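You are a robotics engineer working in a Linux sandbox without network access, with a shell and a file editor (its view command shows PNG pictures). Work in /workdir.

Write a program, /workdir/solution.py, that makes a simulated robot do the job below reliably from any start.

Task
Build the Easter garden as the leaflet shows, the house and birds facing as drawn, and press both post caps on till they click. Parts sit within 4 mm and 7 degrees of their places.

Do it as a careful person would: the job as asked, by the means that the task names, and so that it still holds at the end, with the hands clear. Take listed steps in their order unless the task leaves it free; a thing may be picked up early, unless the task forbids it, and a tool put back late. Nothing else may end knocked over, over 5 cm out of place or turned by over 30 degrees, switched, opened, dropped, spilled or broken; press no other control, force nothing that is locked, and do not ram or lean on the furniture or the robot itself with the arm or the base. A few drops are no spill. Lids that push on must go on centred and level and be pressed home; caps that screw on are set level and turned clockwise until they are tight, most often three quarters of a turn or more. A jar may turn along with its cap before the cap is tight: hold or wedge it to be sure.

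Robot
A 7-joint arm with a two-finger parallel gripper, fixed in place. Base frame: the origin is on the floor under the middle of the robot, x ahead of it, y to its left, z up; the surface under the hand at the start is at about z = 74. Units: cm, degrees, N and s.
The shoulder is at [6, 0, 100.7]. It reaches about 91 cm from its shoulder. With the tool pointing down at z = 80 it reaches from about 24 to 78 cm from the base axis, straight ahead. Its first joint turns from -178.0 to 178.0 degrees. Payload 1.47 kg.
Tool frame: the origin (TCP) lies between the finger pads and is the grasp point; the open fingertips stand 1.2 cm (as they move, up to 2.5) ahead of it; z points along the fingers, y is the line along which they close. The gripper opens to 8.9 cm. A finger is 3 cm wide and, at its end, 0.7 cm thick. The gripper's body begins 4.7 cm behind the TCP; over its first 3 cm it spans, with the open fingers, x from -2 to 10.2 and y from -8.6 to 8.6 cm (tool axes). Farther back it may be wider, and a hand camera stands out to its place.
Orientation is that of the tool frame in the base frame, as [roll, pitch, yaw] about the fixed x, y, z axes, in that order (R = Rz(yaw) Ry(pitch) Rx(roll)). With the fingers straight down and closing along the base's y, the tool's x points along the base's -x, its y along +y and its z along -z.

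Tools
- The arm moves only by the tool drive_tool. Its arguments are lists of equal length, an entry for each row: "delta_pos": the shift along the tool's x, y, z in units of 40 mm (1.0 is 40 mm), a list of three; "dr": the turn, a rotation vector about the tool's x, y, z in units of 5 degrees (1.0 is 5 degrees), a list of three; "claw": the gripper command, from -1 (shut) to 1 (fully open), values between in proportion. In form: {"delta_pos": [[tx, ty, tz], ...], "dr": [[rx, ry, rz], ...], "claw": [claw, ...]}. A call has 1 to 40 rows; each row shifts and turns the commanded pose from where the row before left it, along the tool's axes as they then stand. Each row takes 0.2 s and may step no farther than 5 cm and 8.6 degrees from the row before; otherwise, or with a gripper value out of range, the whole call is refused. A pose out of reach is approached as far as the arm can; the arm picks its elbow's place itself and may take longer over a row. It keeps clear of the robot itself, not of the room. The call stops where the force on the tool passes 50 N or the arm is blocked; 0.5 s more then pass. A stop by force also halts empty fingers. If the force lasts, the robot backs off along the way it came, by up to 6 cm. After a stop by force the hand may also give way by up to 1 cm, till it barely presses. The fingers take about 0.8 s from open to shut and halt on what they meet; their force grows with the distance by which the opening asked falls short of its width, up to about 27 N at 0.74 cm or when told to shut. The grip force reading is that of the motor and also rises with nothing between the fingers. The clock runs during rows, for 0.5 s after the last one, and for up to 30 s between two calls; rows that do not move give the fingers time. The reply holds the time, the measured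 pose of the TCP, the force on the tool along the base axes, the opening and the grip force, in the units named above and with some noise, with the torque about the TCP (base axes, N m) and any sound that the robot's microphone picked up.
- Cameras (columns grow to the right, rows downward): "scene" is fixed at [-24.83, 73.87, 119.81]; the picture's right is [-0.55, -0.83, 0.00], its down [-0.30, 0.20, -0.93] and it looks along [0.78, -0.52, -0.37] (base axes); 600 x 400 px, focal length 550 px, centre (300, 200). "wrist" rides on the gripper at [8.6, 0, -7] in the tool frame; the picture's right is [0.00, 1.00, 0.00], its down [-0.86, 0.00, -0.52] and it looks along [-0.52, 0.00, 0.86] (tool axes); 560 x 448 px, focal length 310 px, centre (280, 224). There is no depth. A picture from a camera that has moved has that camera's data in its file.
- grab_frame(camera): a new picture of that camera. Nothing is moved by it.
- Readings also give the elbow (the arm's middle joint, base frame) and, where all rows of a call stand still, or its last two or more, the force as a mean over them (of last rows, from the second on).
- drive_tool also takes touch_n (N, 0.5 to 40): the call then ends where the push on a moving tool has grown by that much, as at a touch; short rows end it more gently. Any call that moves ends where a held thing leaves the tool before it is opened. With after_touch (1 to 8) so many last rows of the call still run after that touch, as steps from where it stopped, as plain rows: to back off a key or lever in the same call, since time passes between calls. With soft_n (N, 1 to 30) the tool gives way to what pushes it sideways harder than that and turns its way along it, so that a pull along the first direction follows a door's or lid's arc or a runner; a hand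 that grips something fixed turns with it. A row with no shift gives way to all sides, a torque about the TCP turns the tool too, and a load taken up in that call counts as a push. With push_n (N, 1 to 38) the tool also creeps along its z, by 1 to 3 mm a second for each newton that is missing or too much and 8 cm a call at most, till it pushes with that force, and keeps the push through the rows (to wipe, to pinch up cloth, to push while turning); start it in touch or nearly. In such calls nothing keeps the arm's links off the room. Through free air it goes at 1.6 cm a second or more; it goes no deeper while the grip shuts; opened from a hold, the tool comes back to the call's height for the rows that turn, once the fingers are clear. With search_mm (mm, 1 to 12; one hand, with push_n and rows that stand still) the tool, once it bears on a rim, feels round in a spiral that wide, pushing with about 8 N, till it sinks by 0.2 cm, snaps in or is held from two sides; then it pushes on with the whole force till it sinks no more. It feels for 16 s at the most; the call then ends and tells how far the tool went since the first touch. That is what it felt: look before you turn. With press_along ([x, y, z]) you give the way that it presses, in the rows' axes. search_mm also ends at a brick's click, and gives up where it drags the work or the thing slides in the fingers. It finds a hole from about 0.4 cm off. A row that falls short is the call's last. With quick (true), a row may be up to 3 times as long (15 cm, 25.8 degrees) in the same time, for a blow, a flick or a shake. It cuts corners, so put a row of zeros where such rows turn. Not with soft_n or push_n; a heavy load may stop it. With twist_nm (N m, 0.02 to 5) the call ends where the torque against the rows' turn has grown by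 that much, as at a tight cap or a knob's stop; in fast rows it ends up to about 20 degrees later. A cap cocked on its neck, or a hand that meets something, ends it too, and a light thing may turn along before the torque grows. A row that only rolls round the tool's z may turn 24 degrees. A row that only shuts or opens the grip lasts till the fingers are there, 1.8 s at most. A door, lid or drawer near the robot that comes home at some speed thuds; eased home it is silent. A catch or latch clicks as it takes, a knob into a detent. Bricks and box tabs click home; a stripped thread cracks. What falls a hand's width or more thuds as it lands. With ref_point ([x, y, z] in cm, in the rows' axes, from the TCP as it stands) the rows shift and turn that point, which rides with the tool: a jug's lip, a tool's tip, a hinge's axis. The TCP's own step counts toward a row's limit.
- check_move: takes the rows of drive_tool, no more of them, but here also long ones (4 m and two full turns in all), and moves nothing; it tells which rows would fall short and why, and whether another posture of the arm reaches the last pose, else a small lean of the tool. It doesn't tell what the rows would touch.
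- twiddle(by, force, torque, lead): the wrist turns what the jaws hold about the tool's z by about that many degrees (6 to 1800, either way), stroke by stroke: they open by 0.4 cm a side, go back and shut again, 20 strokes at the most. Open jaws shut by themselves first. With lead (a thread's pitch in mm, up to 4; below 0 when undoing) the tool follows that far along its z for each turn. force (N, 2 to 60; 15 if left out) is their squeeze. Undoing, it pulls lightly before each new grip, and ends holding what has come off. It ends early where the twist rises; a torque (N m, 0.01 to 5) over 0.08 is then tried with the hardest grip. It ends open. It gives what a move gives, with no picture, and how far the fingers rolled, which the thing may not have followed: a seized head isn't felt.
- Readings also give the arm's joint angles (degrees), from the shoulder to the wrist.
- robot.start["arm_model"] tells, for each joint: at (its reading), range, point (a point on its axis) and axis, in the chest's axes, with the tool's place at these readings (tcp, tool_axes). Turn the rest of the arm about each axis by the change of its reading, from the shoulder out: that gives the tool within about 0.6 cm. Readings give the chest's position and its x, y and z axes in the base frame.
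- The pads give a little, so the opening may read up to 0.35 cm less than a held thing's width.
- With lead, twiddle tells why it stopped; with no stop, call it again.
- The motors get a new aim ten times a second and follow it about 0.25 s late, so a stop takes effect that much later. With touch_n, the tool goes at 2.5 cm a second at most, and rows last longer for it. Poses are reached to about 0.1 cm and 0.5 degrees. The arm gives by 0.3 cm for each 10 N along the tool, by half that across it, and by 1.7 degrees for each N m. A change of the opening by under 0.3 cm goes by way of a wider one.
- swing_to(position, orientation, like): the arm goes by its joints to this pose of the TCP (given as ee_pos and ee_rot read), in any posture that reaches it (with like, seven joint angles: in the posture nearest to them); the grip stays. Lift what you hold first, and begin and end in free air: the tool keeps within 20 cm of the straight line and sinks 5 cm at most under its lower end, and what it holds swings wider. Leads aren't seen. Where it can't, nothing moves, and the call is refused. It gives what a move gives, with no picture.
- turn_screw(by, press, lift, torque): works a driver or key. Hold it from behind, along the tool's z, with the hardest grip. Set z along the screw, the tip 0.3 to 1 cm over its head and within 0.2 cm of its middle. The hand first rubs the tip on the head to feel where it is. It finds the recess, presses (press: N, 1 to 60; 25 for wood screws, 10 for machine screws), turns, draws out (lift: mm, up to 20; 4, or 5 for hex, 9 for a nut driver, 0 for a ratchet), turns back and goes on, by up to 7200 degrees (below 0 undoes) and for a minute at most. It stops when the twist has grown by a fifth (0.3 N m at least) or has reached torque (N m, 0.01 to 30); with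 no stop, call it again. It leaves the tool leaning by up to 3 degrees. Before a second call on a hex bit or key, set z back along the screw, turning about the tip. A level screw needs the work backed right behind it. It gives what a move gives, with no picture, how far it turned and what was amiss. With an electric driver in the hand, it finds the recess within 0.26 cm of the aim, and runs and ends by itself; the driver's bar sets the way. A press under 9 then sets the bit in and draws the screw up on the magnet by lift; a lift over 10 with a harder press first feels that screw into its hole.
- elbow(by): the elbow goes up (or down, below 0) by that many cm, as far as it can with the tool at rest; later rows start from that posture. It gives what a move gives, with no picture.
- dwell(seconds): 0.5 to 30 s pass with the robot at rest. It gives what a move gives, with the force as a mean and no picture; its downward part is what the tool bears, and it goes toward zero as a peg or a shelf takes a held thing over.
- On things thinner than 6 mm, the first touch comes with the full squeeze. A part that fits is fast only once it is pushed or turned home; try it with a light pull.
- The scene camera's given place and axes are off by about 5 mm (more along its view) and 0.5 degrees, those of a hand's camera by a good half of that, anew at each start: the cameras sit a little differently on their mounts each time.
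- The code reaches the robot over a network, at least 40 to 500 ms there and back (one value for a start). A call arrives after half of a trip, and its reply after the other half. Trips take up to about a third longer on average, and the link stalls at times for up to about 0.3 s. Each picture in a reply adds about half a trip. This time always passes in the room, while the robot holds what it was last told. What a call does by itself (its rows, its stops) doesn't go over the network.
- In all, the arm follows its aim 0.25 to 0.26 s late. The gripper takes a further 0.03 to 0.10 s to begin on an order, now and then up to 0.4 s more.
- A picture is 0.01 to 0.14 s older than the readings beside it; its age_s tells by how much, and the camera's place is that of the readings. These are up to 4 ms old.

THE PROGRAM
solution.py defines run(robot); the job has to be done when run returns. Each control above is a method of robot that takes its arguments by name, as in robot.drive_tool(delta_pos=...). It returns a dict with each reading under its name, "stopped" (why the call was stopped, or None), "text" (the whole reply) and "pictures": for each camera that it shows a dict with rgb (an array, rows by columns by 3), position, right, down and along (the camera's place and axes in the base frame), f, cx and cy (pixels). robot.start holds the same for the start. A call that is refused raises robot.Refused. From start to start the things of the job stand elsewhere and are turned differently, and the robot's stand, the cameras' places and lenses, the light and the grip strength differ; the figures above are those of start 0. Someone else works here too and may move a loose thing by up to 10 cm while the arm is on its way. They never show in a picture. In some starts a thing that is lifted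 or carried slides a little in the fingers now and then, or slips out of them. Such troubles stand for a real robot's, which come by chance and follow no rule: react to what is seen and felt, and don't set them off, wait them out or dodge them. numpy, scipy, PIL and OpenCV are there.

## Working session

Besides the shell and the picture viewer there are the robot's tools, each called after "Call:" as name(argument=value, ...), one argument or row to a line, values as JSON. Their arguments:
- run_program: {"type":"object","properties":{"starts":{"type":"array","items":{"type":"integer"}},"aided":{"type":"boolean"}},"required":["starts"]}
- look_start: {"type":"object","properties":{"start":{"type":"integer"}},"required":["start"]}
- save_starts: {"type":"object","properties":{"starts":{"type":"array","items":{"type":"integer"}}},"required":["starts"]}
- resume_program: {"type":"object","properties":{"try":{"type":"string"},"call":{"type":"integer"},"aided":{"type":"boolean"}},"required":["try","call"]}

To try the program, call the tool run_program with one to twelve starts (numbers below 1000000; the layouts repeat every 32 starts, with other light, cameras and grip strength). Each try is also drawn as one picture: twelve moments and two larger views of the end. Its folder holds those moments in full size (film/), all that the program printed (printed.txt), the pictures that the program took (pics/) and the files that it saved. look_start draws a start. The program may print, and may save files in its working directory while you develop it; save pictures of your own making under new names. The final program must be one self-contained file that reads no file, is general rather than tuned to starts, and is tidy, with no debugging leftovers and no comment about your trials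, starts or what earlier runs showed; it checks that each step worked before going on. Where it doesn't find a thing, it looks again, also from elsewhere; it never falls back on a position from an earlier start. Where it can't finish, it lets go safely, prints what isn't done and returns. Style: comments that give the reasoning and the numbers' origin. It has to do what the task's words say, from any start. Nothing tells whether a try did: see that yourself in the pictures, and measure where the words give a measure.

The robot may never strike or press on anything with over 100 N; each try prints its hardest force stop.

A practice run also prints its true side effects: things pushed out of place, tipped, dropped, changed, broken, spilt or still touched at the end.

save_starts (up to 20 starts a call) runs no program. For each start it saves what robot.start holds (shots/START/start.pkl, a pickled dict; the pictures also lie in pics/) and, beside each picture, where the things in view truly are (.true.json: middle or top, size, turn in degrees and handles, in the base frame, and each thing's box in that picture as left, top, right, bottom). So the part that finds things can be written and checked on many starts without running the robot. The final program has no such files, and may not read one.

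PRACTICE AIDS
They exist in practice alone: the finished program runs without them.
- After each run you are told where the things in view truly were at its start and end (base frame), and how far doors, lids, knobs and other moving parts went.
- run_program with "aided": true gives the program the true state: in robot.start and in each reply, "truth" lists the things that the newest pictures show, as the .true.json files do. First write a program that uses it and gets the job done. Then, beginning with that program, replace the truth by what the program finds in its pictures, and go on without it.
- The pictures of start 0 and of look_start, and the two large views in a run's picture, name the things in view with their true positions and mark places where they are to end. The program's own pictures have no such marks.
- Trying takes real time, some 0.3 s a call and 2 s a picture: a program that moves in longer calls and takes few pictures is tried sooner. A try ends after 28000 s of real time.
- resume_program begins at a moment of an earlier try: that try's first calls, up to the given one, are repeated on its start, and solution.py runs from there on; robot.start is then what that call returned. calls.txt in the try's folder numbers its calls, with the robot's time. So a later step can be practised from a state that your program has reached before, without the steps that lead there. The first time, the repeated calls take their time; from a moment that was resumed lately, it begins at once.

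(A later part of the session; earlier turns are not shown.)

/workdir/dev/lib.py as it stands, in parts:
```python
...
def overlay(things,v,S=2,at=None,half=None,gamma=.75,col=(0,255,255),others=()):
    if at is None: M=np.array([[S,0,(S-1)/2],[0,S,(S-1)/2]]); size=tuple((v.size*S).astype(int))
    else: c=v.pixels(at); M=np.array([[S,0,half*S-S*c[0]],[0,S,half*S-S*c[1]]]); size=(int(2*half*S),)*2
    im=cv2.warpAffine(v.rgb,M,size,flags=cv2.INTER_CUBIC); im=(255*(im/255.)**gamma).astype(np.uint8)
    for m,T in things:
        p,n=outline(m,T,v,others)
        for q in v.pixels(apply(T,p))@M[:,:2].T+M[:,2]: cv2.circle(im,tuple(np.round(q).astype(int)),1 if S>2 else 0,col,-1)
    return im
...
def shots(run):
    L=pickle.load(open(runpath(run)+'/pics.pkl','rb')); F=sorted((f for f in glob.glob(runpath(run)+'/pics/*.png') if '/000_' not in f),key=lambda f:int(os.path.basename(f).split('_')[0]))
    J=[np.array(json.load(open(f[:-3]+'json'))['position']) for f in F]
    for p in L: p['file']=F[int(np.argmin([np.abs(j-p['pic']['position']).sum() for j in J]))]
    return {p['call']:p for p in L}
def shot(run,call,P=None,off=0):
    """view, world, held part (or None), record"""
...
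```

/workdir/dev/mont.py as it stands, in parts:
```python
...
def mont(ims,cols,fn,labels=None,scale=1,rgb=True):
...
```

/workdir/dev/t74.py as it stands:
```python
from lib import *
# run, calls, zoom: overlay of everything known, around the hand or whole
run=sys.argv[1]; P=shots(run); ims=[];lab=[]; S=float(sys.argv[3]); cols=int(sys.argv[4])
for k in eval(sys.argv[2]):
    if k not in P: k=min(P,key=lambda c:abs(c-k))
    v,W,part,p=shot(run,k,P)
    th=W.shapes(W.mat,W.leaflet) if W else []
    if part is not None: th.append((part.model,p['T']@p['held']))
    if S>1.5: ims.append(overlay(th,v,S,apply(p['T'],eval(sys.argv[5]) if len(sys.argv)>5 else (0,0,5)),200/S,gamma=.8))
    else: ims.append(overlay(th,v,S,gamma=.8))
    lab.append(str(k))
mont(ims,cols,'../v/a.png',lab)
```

```bash
cd /workdir; cat src/j_job.py
```

```text
# ---------------------------------------------------------------------------------------------
# The job
# ---------------------------------------------------------------------------------------------

class Step:
    """One part's place on the plate: its foot's pose there, and how deep it goes in."""

    def __init__(self, model, on_plate, depth):
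        self.model, self.on_plate, self.depth = model, on_plate, depth
        self.part, self.seat = None, None  # the part that goes there, and how it stands once it does
        self.moves, self.clicks = 0, 0  # the moves spent on it, and the clicks heard before the first

    def seats(self, plate):
        return [Seat(plate, self.on_plate @ S, self.depth) for S in self.model.symmetries]


def leaflet_steps():
    """The steps in the leaflet's order."""
    def at(xy, z, facing=0):
        return pose((*xy, z), turn(UP, facing))

    pegged, socketed = PLATE_TOP - PEG, PLATE_TOP - SOCKET
    shoulder = pegged + 4.7  # of the posts; the pickets' tips stand 3 cm higher, the posts' pins 1.8 cm
    rows = ([(POST, at((x, FENCE_Y), pegged), PEG) for x in POST_XS]
            + [(PICKET, at((x, FENCE_Y), socketed), SOCKET) for x in PICKET_XS]
            + [(RAIL, at((0, FENCE_Y), shoulder), 3.0)]
            + [(CAP, at((x, FENCE_Y), shoulder + 0.8), 1.0) for x in POST_XS]
            + [(HOUSE, at(HOUSE_HOLE, pegged), PEG), (ROOF, at(HOUSE_HOLE, pegged + 5.69), PEG)]
            + [(TULIPS[paint], at(hole, socketed), SOCKET) for paint, hole in TULIP_HOLES.items()]
            + [(HEN, at(HEN_HOLE, pegged), PEG)]  # looks to the right
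            + [(CHICK, at(hole, pegged, -90), PEG) for hole in CHICK_HOLES]  # look to the front
            + [(EGG, at(EGG_HOLE, pegged), PEG)])
    return [Step(*row) for row in rows]


# The holders in which a part can be stood up for a new grasp: their holes, the depth, and the ways that it fits.
STANDS = {POST: (RACKED_POSTS, PEG, 4), PICKET: (RACKED_PICKETS, SOCKET, 2), HOUSE: ([HOUSE_STAND], PEG, 2),
          **{model: (PEG_STANDS, PEG, 4) for model in (HEN, CHICK, EGG)},
          **{model: (TULIP_STANDS, SOCKET, 12) for model in TULIPS.values()}}
STEADY = (ROOF, CAP, RAIL, HOUSE)  # these also stand on the bare mat


class Builder(Fitter):
    """Decides which move comes next, and starts over where one goes wrong."""

    DETOUR = 4.0  # what a second grasp costs, on the scale of a move's costs
    RISKY = 9.0  # a grasp that costs more is both cramped and at the pads' rim
    MOVES = 20  # for one step; most take one or two, a part that has fallen four or five

    def __init__(self, robot):
        super().__init__(robot)
        self.steps = leaflet_steps()
        self.troubles = (Setback, robot.Refused, ValueError)  # the last where a fit has too little to go on

    def free_spots(self, relief, start):
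        """The two roomiest places on the mat: away from its edges, at an easy reach and not far from `start`."""
        kit = self.world.kit
        grid = apply(kit, box(np.arange(-32.0, 33), np.arange(-1.0, 20), (0,)))
        reach = np.linalg.norm((grid - self.router.kinematics.shoulder)[:, :2], axis=1)
        cost = -sum((relief.at(grid, margin) < kit[2, 3] + 0.05) * 1.0 for margin in (1.5, 2.5, 3.5, 4.5, 6.0))
        cost += 0.1 * (relief.at(grid, 10.0) - kit[2, 3])
        cost += ((reach - 48) / 16) ** 2 + np.linalg.norm(grid - start, axis=1) / 40
        first = grid[cost.argmin()]
        return [first, grid[np.where(np.linalg.norm(grid - first, axis=1) > 10, cost, np.inf).argmin()]]

    def rests(self, model, R, relief, start, lift=0.0):
        """Seats on the mat (or by `lift` over it) for a part in the attitude R, in every heading."""
        seats, kit = [], self.world.kit
        places, headings = self.free_spots(relief, start), range(0, 360, 30)
        if model is RAIL:  # it only has room along the mat, before or behind its rests
            askew = np.degrees(np.arctan2(R[:, 0] @ kit[:3, 1], R[:, 0] @ kit[:3, 0]))
            places, headings = apply(kit, [(0, -4.5, 0), (0, 4.5, 0)]), (-askew, 180 - askew)
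        for rank, place in enumerate(places):
            for heading in headings:
                turned = turn(UP, heading) @ R
                height = lift - (model.points @ turned[2]).min()
                T = pose(place - turned @ model.middle * [1, 1, 0] + height * UP, turned)
                if headroom(relief, T[None], model.skin, 0.7)[0] > -0.05:
                    seats.append(Seat(self.world.mat, inv(self.world.mat.T) @ T, 0, 0.5 * rank))
        return seats

    def stands(self, model, relief):
        holes, depth, ways = STANDS.get(model, ((), 0, 0))
        seats = [Seat(self.world.holders, pose((*hole, HOLDER_TOP - depth), turn(UP, 360 * k / ways)), depth)
                 for hole in holes for k in range(ways)]
        body = model.skin[model.skin[:, 2] > depth + 0.1]
        return [seat for seat in seats
                if min(headroom(relief, seat.T[None], points, 0.4)[0] for points in (body, [depth * UP])) > -0.05]

    def grasps_on(self, part, relief, rough=False):
        model, T = part.model, part.T
        grasps = Grasps.anyhow(model, T, relief, self.router, self.rng) if rough else Grasps.on(model, T)
        for tool in part.shunned:
            grasps.cost += 4 * (turn_size((T @ grasps.tools)[:, :3, :3], tool[:3, :3]) < 20)
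        return grasps

    def leading_on(self, model, stops, seats, relief):
        """Those of some like stops from which a move leads to the seats, with that move's cost added."""
        grasps, known, found = Grasps.on(model, stops[0].T) if stops else None, {}, []
        for stop in stops:
            # On the mat only the heading matters, and for a round part in a stand only the place.
            key = tuple((stop.T[:3, :3] if stop.depth == 0 else stop.T[:3, 3] if model.round else stop.T).round(2).flat)
            if key not in known:
                known[key] = plan_move(grasps, stop.T, seats[::2 if model.round else 1], relief, self.router)
            if known[key]:
                found.append(Seat(stop.carrier, stop.on_carrier, stop.depth, stop.cost + self.DETOUR + known[key].cost))
        return found

    def plan(self, part, seats):
        """The next move toward the seats, or None."""
        model, relief = part.model, self.world.relief(part)
        grasps = self.grasps_on(part, relief)
        move = plan_move(grasps, part.T, seats, relief, self.router)
        if move and move.cost < 2 * self.DETOUR:
            return move
        if not (move or plan_move(grasps, None, [Seat(part, np.eye(4))], relief, self.router)):
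            return None  # it can't even be picked up
        lying = model.settled(part.T[:3, :3])
        attitudes = [lying] * int(lying[2, 2] < 0.99) + [np.eye(3)] * (model in STEADY)
        rests = [self.rests(model, R, relief, part.T[:3, 3]) for R in attitudes]
        stands = self.leading_on(model, self.stands(model, relief), seats, relief)
        # By way of a stand or a free spot; failing that, turned on a free spot so that it can go into a stand.
        for onward in (seats, stands):
            stops = stands + [stop for group in rests for stop in self.leading_on(model, group, onward, relief)]
            moves = [move, plan_move(grasps, part.T, stops, relief, self.router)]
            if any(moves):
                return self.or_roughly(part, min(filter(None, moves), key=lambda m: m.cost))
        return None

    def or_roughly(self, part, move):
        """The move, or a rough pinch that fetches the part into the open where that is much safer (or the only way)."""
        if move and (move.risk <= self.RISKY or part.fetched):
            return move
        relief = self.world.relief(part)
        if part.fetched:
            stops = self.ways_down(part, relief)
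        else:
            stops = self.rests(part.model, part.T[:3, :3], relief, part.T[:3, 3], 0.5)
        rough = plan_move(self.grasps_on(part, relief, rough=True), part.T, stops, relief, self.router)
        return rough if rough and not (move and move.risk < rough.risk + self.DETOUR) else move

    def ways_down(self, part, relief):
        """Seats on the mat that leave a part as upright as can be: laid down, or let go on an edge to tip over."""
        model, R = part.model, part.T[:3, :3]
        righting = np.cross(R[:, 2], UP) + 1e-3 * R[:, 1]
        turns = [(righting, a) for a in (0, 45, 65, 85, 105) if a < angle(R[:, 2], UP) + 15]
        stops, laid = [], []
        for axis, a in turns + [(way * R[:, 2], a) for way in (1, -1) for a in (60, 90)] * (not model.round):
            tipped, settled = turn(axis, a) @ R, model.settled(turn(axis, max(a - 12, 0)) @ R)  # 12 degrees to spare
            tilt = min(angle(settled[2], S[:3, 2]) for S in model.symmetries)
            known = any(angle(settled[2], other[2]) < 20 for other in laid)
            if tilt < 5 and model not in STEADY:
                continue
            laid.append(settled)
            as_before = angle(settled[2], laid[0][2]) < 20
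            for attitude, lift, cost in [(settled, 0, 0)] * (not known) + [(tipped, 0.4, 3)] * (not as_before):
                for stop in self.rests(model, attitude, relief, part.T[:3, 3], lift):
                    stop.cost += cost + tilt / 10 + as_before * (4 + 12 * part.fetched)
                    stops.append(stop)
        return stops

    def plan_aside(self, part):
        """Any move into the open, with a proper hold or else roughly."""
        relief = self.world.relief(part)
        stops = self.stands(part.model, relief) + self.ways_down(part, relief)
        return self.or_roughly(part, plan_move(self.grasps_on(part, relief), part.T, stops, relief, self.router))

    def clear_away(self, part):
        """Takes a part to a free spot. Tells whether the hand could get at it."""
        views = [] if part.carrier else self.locate(part)
        move = self.plan_aside(part)
        if move:
            self.pick(part, move, views)
            self.place(move)
        return bool(move)

    def parts_near(self, points, distance, but, built_in=()):
        """Loose parts, and those of the given models on the plate, that come so near to the points; nearest first."""
        world, tree = self.world, cKDTree(points[:, :2])
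        movable = [p for p in world.parts if p.carrier is None or p.carrier is world.plate and p.model in built_in]
        gaps = {p: tree.query(apply(p.T, p.model.skin)[:, :2])[0].min()
                for p in movable if p is not but and p.T is not None}
        return sorted((p for p in gaps if gaps[p] < distance), key=lambda p: (p.carrier is not None, gaps[p]))

    def make_room(self, part):
        """Clears away what keeps the hand from a part, even if that was already built in."""
        fenced = any(p.model is RAIL and p.carrier is self.world.plate for p in self.world.parts)
        removable = [HEN, CHICK, EGG, *TULIPS.values()] + [PICKET] * (not fenced)
        for other in self.parts_near(apply(part.T, part.model.skin), 8, part, removable):
            if self.clear_away(other) and self.clear_away(part):
                return
        part.put_off += 1
        raise Setback("the hand can't get at it")

    def advance(self, part, seats):
        """Makes one move for the sake of a step. Gives the seat if the part is now in it."""
        def cleared(distance):
            """Whether a stray part so near to the seat has been taken away."""
            return any(map(self.clear_away, self.parts_near(apply(seats[0].T, part.model.skin), distance, part)))

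        if cleared(0.5):
            return None
        views = [] if part.carrier is self.world.holders else self.locate(part)
        nearest = min(seats, key=lambda seat: turn_size(seat.T[:3, :3], part.T[:3, :3]))
        shift, turned = differ(part.model, part.T, nearest.T)
        if shift < 0.3 and turned < 6:  # it only looked wrong, or has dropped in
            part.carrier = self.world.plate
            return nearest
        move = self.plan(part, seats)
        if not move and cleared(5):
            return None
        move = move or self.plan_aside(part)
        if not move:
            return self.make_room(part)
        self.pick(part, move, views)
        seat = self.place(move)
        return seat if seat.carrier is self.world.plate else None

    def confirm(self, part, seat):
        """Sees that a part stands in its seat and faces as drawn, and presses it home if it isn't."""
        if part.model.ways == 1 and not self.faces_right(part, seat):
            part.carrier = None
            raise Setback("it faces the wrong way")
        for force in (10, 20, None):
            height = self.standing(part, seat, [self.arm.look()])
            if height is None or height > self.HOME:
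                views = self.views_of(apply(seat.T, part.model.corners), (20, 25), 2, 45, [part])
                height = self.standing(part, seat, views)
            if height is not None and height < self.HOME + 0.1 * (force is None):
                return
            if height is None or force is None:
                part.carrier = None
                raise Setback("it doesn't stand in its place")
            self.press(part, force)

    def click_on(self, cap, clicks):
        """Presses a cap until the microphone has heard more than so many clicks."""
        for force in (25, 33, 40):
            if self.arm.clicks == clicks:
                self.press(cap, force)
        if self.arm.clicks == clicks:
            raise Setback("it didn't click")

    def recover(self):
        """Gets the hand empty and into free air."""
        if self.part is None:
            return
        try:
            self.check_grip()
            model, relief = self.part.model, self.world.relief()
            stops = self.rests(model, model.settled(self.lay[:3, :3]), relief, self.arm.T[:3, 3])
            grasp = Grasps([inv(self.held)], [self.arm.gap], [self.arm.gap + 1.2], [0.0])
            move = plan_move(grasp, None, stops, relief, self.router)
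            if move:
                self.place(move)
        except self.troubles as trouble:
            print(f"Setting it down: {trouble}.")
        if self.part:  # as it is, straight down on a free spot, or else where the hand is
            relief = self.world.relief()
            on_spot = pose(self.free_spots(relief, self.arm.T[:3, 3])[0], self.arm.aim[:3, :3])
            with contextlib.suppress(*self.troubles):
                self.travel(raised(relief, on_spot, self.load()), relief)
            self.arm.rise(self.world.kit[2, 3] - self.arm.aim[2, 3], step=0.4, touch_n=3)
            self.let_go(self.arm.gap + 1.2)

    def attempt(self, title, action, *arguments):
        """Tells whether an action went through. If it didn't, says why and empties the hand."""
        try:
            action(*arguments)
            return True
        except self.troubles as trouble:
            print(f"{title}: {trouble}.")
        self.recover()
        return False

    def is_done(self, step):
        return step.seat is not None and step.part.carrier is self.world.plate

    def work_on(self, step):
        """Spends one move on a step. A part that can't be had yields to its like, whose going may make room."""
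        world = self.world
        if step.part is None:
            step.clicks = self.arm.clicks
        taken = [other.part for other in self.steps if other is not step]
        step.part = min((p for p in world.parts if p.model is step.model and p not in taken),
                        key=lambda p: (p.put_off, p is not step.part, p.T is None))
        step.seat, step.moves = None, step.moves + 1
        seat = self.advance(step.part, step.seats(world.plate))
        if seat:
            self.confirm(step.part, seat)
            if step.model is CAP:
                self.click_on(step.part, step.clicks)
            step.seat = seat

    def inspect(self):
        """Looks the garden over once more, since a later move may have knocked an earlier part."""
        plate = self.world.plate
        views = self.views_of(apply(plate.T, PLATE.corners), (27, 32), 4, 35, self.world.things())
        for step in self.steps:
            height = self.standing(step.part, step.seat, views)
            if height is None or height > self.HOME + 0.1:
                print(f"The {step.part.name} needs a second look.")
                step.seat = None

    def build(self):
        """Tells whether the garden was finished."""
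        if not any(self.attempt("Looking around", self.get_bearings) for _ in range(3)):
            return False
        for inspected in (False, True):
            while (step := next((s for s in self.steps if not self.is_done(s)), None)):
                if step.moves == self.MOVES:
                    return False
                self.attempt("The " + NAMES[step.model], self.work_on, step)
            if not (inspected or any(self.attempt("The last look", self.inspect) for _ in range(3))):
                return False
        return True


def run(robot):
    builder = Builder(robot)
    finished = builder.build()
    builder.arm.rise(8)
    if finished:
        print("The garden is built, and both caps have clicked.")
    else:
        left = [NAMES[step.model] for step in builder.steps if not builder.is_done(step)]
        print(f"Not done: {', '.join(left) or 'the last look'}.")
```

```bash
cd /workdir; awk '/==== 3 picket/,/==== 6/' runs/027_start34/log.txt | cut -c1-200 | sed 's/  */ /g'
```

```text
[ 97 186] work_on ==== 3 picket move 0
[ 97 187] plan -> to plate [-5.09 20.6 0.81] tilt 0 yaw -0 cost 0.0 risk 0.0 w 0.50 open 1.3 lean 0/0 cam [-1. -0. 0.] [-1. 0. 0.] tcp [0. 0. 6.67]
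[ 100 190] last_look -> [-0.04 0.02 0.01]
[ 104 194] pick -> gap 0.49 of 0.5 off [-0.01 0. -0.04]
[ 108 197] regard -> True foot moved [-0.07 0.02 -0.03] turn(tool) [-0.1 -0.4 0. ] spin -0.0
[ 111 201] regard -> True foot moved [-0.01 -0. -0. ] turn(tool) [ 0. -0.1 -0. ] spin 0.0
[ 114 209] . 3.5 F [1.3, -0.7, 0.8] gap 0.49 foot [ 0.01 -0.02 0.01] -0.1 | row 9: TOUCH | 
[ 114 209] sink -> aim [ 0. -0.] -0.0 hover [-0.04 -0.06 1.51] end [ 0.01 -0.02 0.01] -0.1 F [ 1.3 -0.7 0.8]
[ 119 213] standing -> picket 0.0 n1 [-0.02 0.01 0. ] turn 0.4
[ 119 213] work_on ==== 4 picket move 0
[ 119 215] plan -> to plate [-1.68 20.62 0.82] tilt 0 yaw -0 cost 0.0 risk 0.0 w 0.50 open 1.3 lean 0/0 cam [-1. 0. 0.] [-1. 0. 0.] tcp [0. 0. 5.27]
[ 122 218] last_look -> [ 0.02 0. -0. ]
[ 126 222] pick -> gap 0.46 of 0.5 off [-0.03 0. 0.02]
[ 130 228] regard -> True foot moved [0.01 0.01 0. ] turn(tool) [0. 0. 0.] spin -0.0
[ 132 231] . 4 F [-0.4, 0.8, 2.0] gap 0.49 foot [-0.06 0.07 7.12] -0.1 | row 7: TOUCH | 
[ 134 233] regard -> True foot moved [ 0.01 -0. 0. ] turn(tool) [0. 0. 0.] spin -0.0
[ 135 236] . 3.5 F [-0.1, 1.7, 1.9] gap 0.49 foot [-0.12 0.05 7.11] -0.2 | row 6: TOUCH | 
[ 136 238] . 3.5 F [-1.0, 0.3, 1.9] gap 0.49 foot [-0.22 0.14 6.87] -0.1 | row 5: TOUCH | 
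[ 136 238] sink -> aim [-0.12 0.05] -0.2 hover [-0.12 0.05 7.11] end [-0.22 0.14 6.87] -0.1 F [-1. 0.3 1.9]
[ 138 241] regard -> True foot moved [ 3.74 0. -0.41] turn(tool) [ 0. 23.1 0. ] spin 0.0
[ 142 245] track -> plate True [-0.07 -0.01] 0.04
[ 142 245] regard -> True foot moved [ 0.05 0.01 -0.01] turn(tool) [-0. 0.3 -0. ] spin 0.0
[ 142 245] replan now
[ 144 248] . 4 F [-0.5, 0.0, 0.5] gap 0.49 foot [-0.1 0.08 4.43] -0.0 | row 12: TOUCH | 
[ 146 249] track -> plate True [ 0.07 -0. ] -0.07
[ 146 249] regard -> True foot moved [ 2.16 0.02 -1.17] turn(tool) [ 0. 14.2 0. ] spin 0.0
[ 149 252] regard -> True foot moved [-1.85 -0.01 0.1 ] turn(tool) [ 0.4 -9. -0.2] spin -0.1
[ 149 252] replan now
[ 151 256] . 4 F [-0.4, -0.5, 0.3] gap 0.49 foot [-0.05 0.13 5.14] -0.2 | row 11: TOUCH | 
[ 153 258] regard -> True foot moved [ 0.09 -0.02 -0.03] turn(tool) [0.2 0.5 0.1] spin -0.2
[ 154 260] . 3.5 F [-0.5, -0.4, 0.9] gap 0.49 foot [-0.16 0.08 5.13] -0.2 | row 6: TOUCH | 
[ 155 262] . 3.5 F [-0.1, 0.0, 0.9] gap 0.49 foot [-0.2 0.1 5.11] -0.3 | row 4: TOUCH | 
[ 155 262] sink -> aim [-0.16 0.08] -0.2 hover [-0.16 0.08 5.13] end [-0.2 0.1 5.11] -0.3 F [-0.1 0. 0.9]
[ 157 264] regard -> True foot moved [ 0.74 0.05 -0.46] turn(tool) [-0.4 3.9 0.4] spin -0.1
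[ 160 273] sink -> aim [-0. -0.] 0.0 hover [ 0.13 -0.1 1.51] end [ 0.17 -0.03 -0.49] 0.1 F [-0.2 -0.3 -0.3]
[ 165 277] standing -> picket 0.06 n1 [ 0.03 -0.05 0.06] turn 0.8
[ 165 277] work_on ==== 5 picket move 0
[ 165 278] plan -> to plate [ 1.66 20.6 0.84] tilt 0 yaw -0 cost 0.0 risk 0.0 w 0.50 open 1.3 lean 0/0 cam [-1. -0. 0.] [-1. 0. 0.] tcp [0. 0. 6.67]
[ 167 280] last_look -> [0.01 0.05 0.02]
[ 171 284] pick -> gap 0.49 of 0.5 off [-0.03 0. 0.04]
[ 177 288] regard -> True foot moved [-0.05 0.02 -0.02] turn(tool) [-0.1 -0.3 0. ] spin -0.0
[ 180 292] regard -> True foot moved [-0.01 -0.02 -0.01] turn(tool) [ 0. -0.1 -0. ] spin 0.0
[ 181 294] . 3.5 F [0.1, 0.0, 0.1] gap 0.49 foot [-0.06 -0.09 1.71] -0.1 | row 4: TOUCH | 
[ 182 296] . 3.5 F [-0.3, -0.8, 0.1] gap 0.49 foot [-0.05 -0.08 1.71] -0.1 | row 5: TOUCH | 
[ 182 296] sink -> aim [-0.06 -0.09] -0.1 hover [-0.06 -0.09 1.71] end [-0.05 -0.08 1.71] -0.1 F [-0.3 -0.8 0.1]
[ 184 298] regard -> True foot moved [-0.01 -0.01 -0. ] turn(tool) [ 0.1 -0.1 0. ] spin -0.0
[ 186 302] . 3.5 F [-0.8, 0.3, 0.9] gap 0.49 foot [0. 0.09 1.23] 0.3 | row 11: TOUCH | 
[ 186 302] sink -> aim [-0. -0.] -0.0 hover [0.04 0.08 1.44] end [0. 0.09 1.23] 0.3 F [-0.8 0.3 0.9]
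[ 188 305] . 3.5 F [-0.2, 0.0, -0.4] gap 0.49 foot [-0.03 -0.01 1.23] -0.2 | row 13: TOUCH | 
[ 188 305] sink -> aim [-0.04 -0.03] -0.0 hover [-0.03 -0.08 1.42] end [-0.03 -0.01 1.23] -0.2 F [-0.2 0. -0.4]
[ 190 308] . 3.5 F [0.2, -0.2, 1.2] gap 0.49 foot [-0.11 -0.03 1.23] -0.2 | row 13: TOUCH | 
[ 190 308] sink -> aim [-0.1 -0.01] -0.0 hover [-0.13 -0.08 1.41] end [-0.11 -0.03 1.23] -0.2 F [ 0.2 -0.2 1.2]
[ 192 311] . 3.5 F [0.4, 1.4, 1.2] gap 0.49 foot [ 0.09 -0.09 1.22] 0.1 | row 12: TOUCH | 
[ 192 311] sink -> aim [ 0.09 -0.06] -0.0 hover [ 0.09 -0.04 1.44] end [ 0.09 -0.09 1.22] 0.1 F [0.4 1.4 1.2]
[ 194 315] . 3.5 F [0.3, 0.4, 0.2] gap 0.49 foot [0.21 0.06 1.22] 0.1 | row 13: TOUCH | 
[ 194 315] sink -> aim [0.16 0.01] -0.0 hover [ 0.2 -0.02 1.49] end [0.21 0.06 1.22] 0.1 F [0.3 0.4 0.2]
[ 196 320] . 3.5 F [0.2, 0.2, 0.4] gap 0.49 foot [-0.14 -0.25 0.71] 0.1 | row 21: TOUCH | 
[ 197 322] . 3.5 F [0.0, 0.5, 1.2] gap 0.49 foot [-0.13 -0.23 0.71] 0.1 | row 6: TOUCH | 
[ 197 322] sink -> aim [-0.05 -0.18] -0.0 hover [-0.13 -0.22 1.47] end [-0.13 -0.23 0.71] 0.1 F [0. 0.5 1.2]
[ 199 325] held_sideways -> False
[ 201 327] regard -> True foot moved [-0.01 0. -0.01] turn(tool) [-0. -0.1 0. ] spin -0.0
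[ 203 331] . 3.5 F [0.1, -0.2, 0.9] gap 0.49 foot [ 0.08 -0.01 1.09] -0.3 | row 15: TOUCH | 
[ 205 338] . 10.0 F [-3.3, -3.0, 8.9] gap 0.49 foot [0. 0.06 0.01] -0.3 | | 
[ 205 338] sink -> aim [-0. -0.] 0.0 hover [-0.02 0.02 1.52] end [0. 0.06 0.01] -0.3 F [-3.3 -3. 8.9]
[ 210 343] standing -> picket -0.06 n1 [ 0.01 0.01 -0.06] turn 0.5
[ 210 343] work_on ==== 6 picket move 0
```

```bash
cd /workdir/dev; OMP_NUM_THREADS=1 python3 -W ignore t74.py 27s34 "[119,122,130,134,138,142,149,157,165,167,177,210]" 1 4
```

```text
(no output)
```

View /workdir/v/a.png

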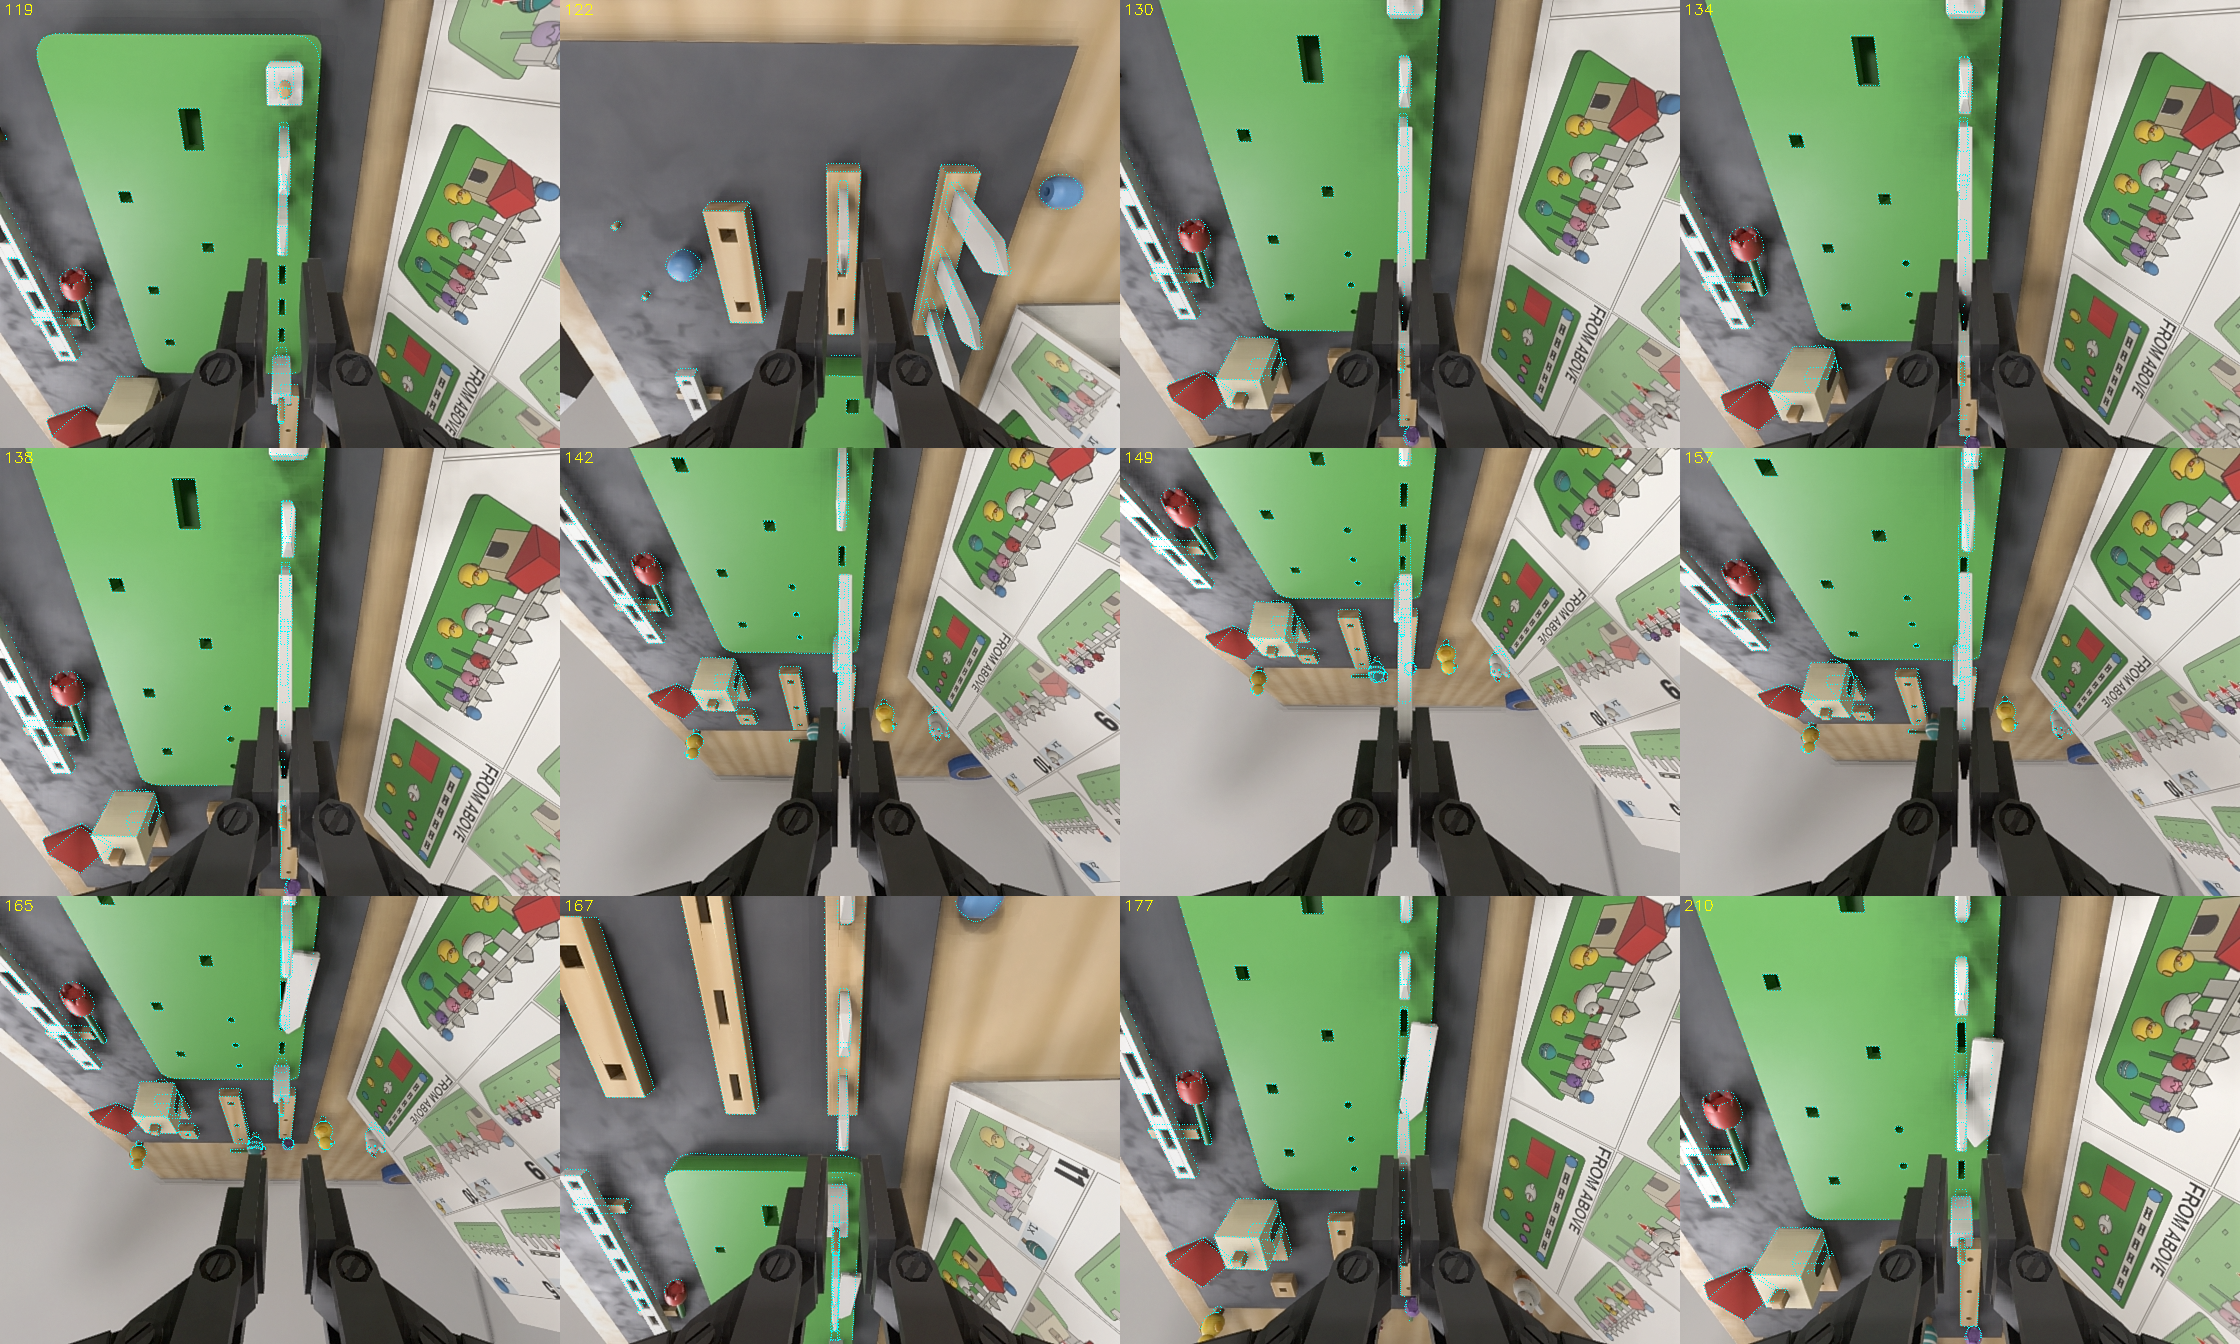

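```bash
cd /workdir/dev; cat > t77.py <<'E'
from lib import *
run=sys.argv[1]; P=shots(run); ims=[];lab=[]
for k in eval(sys.argv[2]):
    v,W,part,p=shot(run,k,P)
    th=[(part.model,p['T']@p['held'])] if part is not None else []
    im=overlay(th,v,3,gamma=1.0)
    ims.append(np.ascontiguousarray(im[120:1100,720:990])); lab.append(str(k))
mont(ims,len(ims),'../v/a.png',lab)
E
OMP_NUM_THREADS=1 python3 -W ignore t77.py 27s34 "[108,122,130,134,138,142,157,165]"; sed -n '/^def in_fingers/,$p' ../src/e_find.py; grep -n "class Sighting" -A48 ../src/e_find.py
```

```text
def in_fingers(model, held, gripped, view, others, felt, rng):
    """A held part's pose in the tool's frame, as the view shows it. It was `held` last, and `gripped` at first."""
    view = copy.copy(view)
    view.mask_fingers(pads_too=False)
    if "stem" not in model.paints:  # a hole right behind the foot would pass for it
        view.heeded = np.float32(cv2.erode(green_pixels(view, 85, 5), np.ones((5, 5), np.uint8)) == 0)
    tool, T = view.tool, view.tool @ held
    pinch = apply(tool, (0, 0, fingertip(view.gap) - 1))
    centre, sight = apply(inv(T), pinch), unit(apply(T, model.middle) - view.T[:3, 3])
    across = unit(np.cross(tool[:3, 1], sight))
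    axes, roll = np.array([across, tool[:3, 1], np.cross(across, tool[:3, 1])]).T, 1.5 if model in ROLLING else 0.5

    def fitted(guess, prior, doubt):
        """An edge may lie on the outline by chance, so a sample without one weighs more than a sample with one."""
        found, support = fit(model, guess, [view], prior, (3, 2.5, 2), others, footed=True)
        return (0.4 * support - (1 - support)) * len(outline(model, found, view, others, footed=True)[0]) - doubt, found

    fits = []
    for (start, doubt), aside in itertools.product(((T, 0), (tool @ gripped, 4)), (0, -0.12, 0.12)):
        guess = shifted(start, aside * across)  # by the pick's own error
        prior = near(guess, centre, (0.08, 0.06, 0.02), (0.5, 1, 0.5), axes)
        fits.append(fitted(guess, prior, doubt + 20 * abs(aside)))
    for guess, doubt in slides(model, T, view, pinch, felt, rng):
        prior = near(guess, centre, (0.03 if felt else 0.1, 0.06, 0.02), (roll, 3, roll), axes)
        fits.append(fitted(guess, prior, doubt))
    T = max(fits, key=lambda f: f[0])[1]
    if model in (CHICK, EGG):  # these can also spin between the pads
        spun = [(T @ pose(R=turn(UP, spin)), abs(spin) / 2) for spin in range(-40, 50, 10)]
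        fits = [fitted(guess, near(guess, centre, 0.03, (2, 2, 5), guess[:3, :3]), doubt) for guess, doubt in spun]
        T = max(fits, key=lambda f: f[0])[1]
    return inv(tool) @ T


def find_leaflet(evidences, world, rng):
    """The pose at which the leaflet's face covers what isn't table, and the ground before it is bare."""
    face = [(x, 0.5 + 0.44 * up, 0.9 * up) for x in (-20.3, -14, -7, 0, 7, 14, 20.3) for up in (0.2, 1, 3, 8)]
    bare = [(x, -0.6, 0) for x in np.linspace(-20, 20, 14)]
    bare += [(x, y, 0) for x in (-21.8, 21.8, -24, 24) for y in (0, 0.5, 1)]
    points, sign = np.array(face + bare), np.r_[np.ones(len(face)), -np.ones(len(bare))]
    maps = [cv2.blur(np.where(e.known == ANY_PAINT, SURE, e.of("white")) * e.open, (3, 3)) for e in evidences]
    tries = rng.uniform((-25, 22, -25), (25, 45, 25), (6000, 3))
    for spread in (1.5, 1, 0.6, 0.3, 0.15):
        turns = Rotation.from_rotvec(np.outer(np.radians(tries[:, 2]), UP)).as_matrix()
        feet = np.c_[tries[:, :2], np.full(len(tries), -MAT_THICKNESS)]
        placed = apply(world.kit, points @ turns.transpose(0, 2, 1) + feet[:, None])
        total, count = 0.0, 0.3  # each point counts alike, however many views show it
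        for evidence, strange in zip(evidences, maps):
            pixels = evidence.view.pixels(placed)
            at = np.clip(pixels.round(), 0, evidence.view.size - 1).astype(int)
            seen = evidence.view.shows(pixels)
            total, count = total + seen * strange[at[..., 1], at[..., 0]], count + seen
        best = tries[np.argsort(-(total / count) @ sign)[:20]]
        tries = np.repeat(best, 40, 0) + rng.normal(0, spread, (800, 3))
    return world.kit @ pose((*best[0, :2], -MAT_THICKNESS), turn(UP, best[0, 2]))
232:class Sighting:
233-    """A pose fitted to some views, and how well their edges and paints bear it out."""
234-
235-    def __init__(self, model, T, evidences, others, prior=None, reaches=(4, 2.5, 1.5)):
236-        prior = prior or near(T, model.middle, 0.5, 15)
237-        self.T, self.support = fit(model, T, [e.view for e in evidences], prior, reaches, others)
238-        paints, areas = np.array([paint_merit(model, self.T, [evidence], others) for evidence in evidences]).T
239-        self.area = areas.sum()
240-        self.paint = paints.sum() / max(self.area, 1e-6)
241-        self.merit = paints.sum() + SURE * self.support * self.area
242-        self.holds = self.support > 0.5 and self.paint > 0.3
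243-        if model in (POST, PICKET):  # a sheen on the table may pass for a plain white part, but hardly from two sides
244-            self.holds &= np.sum((paints > areas) & (areas > 2)) >= 2
245-
246-
247-def recognise(model, place, evidences, world, others, rng):
248-    """The best sighting of a model near a place."""
249-    evidences_there = [e for e in evidences if e.view.shows(e.view.pixels(place), -20)] or evidences
250-    guesses = []
251-    for T in search_poses(model, place, evidences_there, world, rng):
252-        if len(guesses) < 4 and all(differ(model, T, guess)[1] > 25 for guess in guesses):
253-            guesses.append(T)
254-    best = max((Sighting(model, T, evidences, others) for T in guesses), key=lambda s: s.merit)
255-    return plumbed(model, best, evidences, others)
256-
257-
258-def refine(model, best, evidences, others):
259-    """A beak, a door or a peg is too small to steer the search, so this tries the poses that differ only in those."""
260-    def turned(R):
261-        return best.T @ pose(model.core.middle) @ pose(R=R) @ pose(-model.core.middle)
262-
263-    for _ in range(3):  # until none of them is better
264-        before = best.T
265-        tumbled = [turned(R) for R in Rotation.create_group("O").as_matrix() if R[2, 2] < 0.5]
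266-        if model is PICKET:  # its long edges fit as well when it is shifted along them, or end for end
267-            tumbled = [T @ pose(by * UP) for T in (best.T, turned(turn(X_AXIS, 180))) for by in (-1, -0.5, 0, 0.5, 1)]
268-        tumbled.sort(key=lambda T: -paint_merit(model, T, evidences, others)[0])
269-        best = max([best] + [Sighting(model, T, evidences, others) for T in tumbled[:4]], key=lambda s: s.merit)
270-        spun = [] if model.round else [turned(turn(UP, a)) for a in np.arange(22.5, 360 / model.ways - 1, 22.5)]
271-        best = max([best] + [Sighting(model, T, evidences, others) for T in spun], key=lambda s: s.merit)
272-        if differ(model, best.T, before)[1] < 15:
273-            break
274-    return plumbed(model, Sighting(model, best.T, evidences, others, reaches=(2, 1.5, 1.5)), evidences, others)
275-
276-
277-def plumbed(model, sighting, evidences, others):
278-    """A part that stands on level ground is plumb, which the pictures of a round one hardly tell."""
279-    if angle(sighting.T[:3, 2], UP) > 12:
280-        return sighting
```

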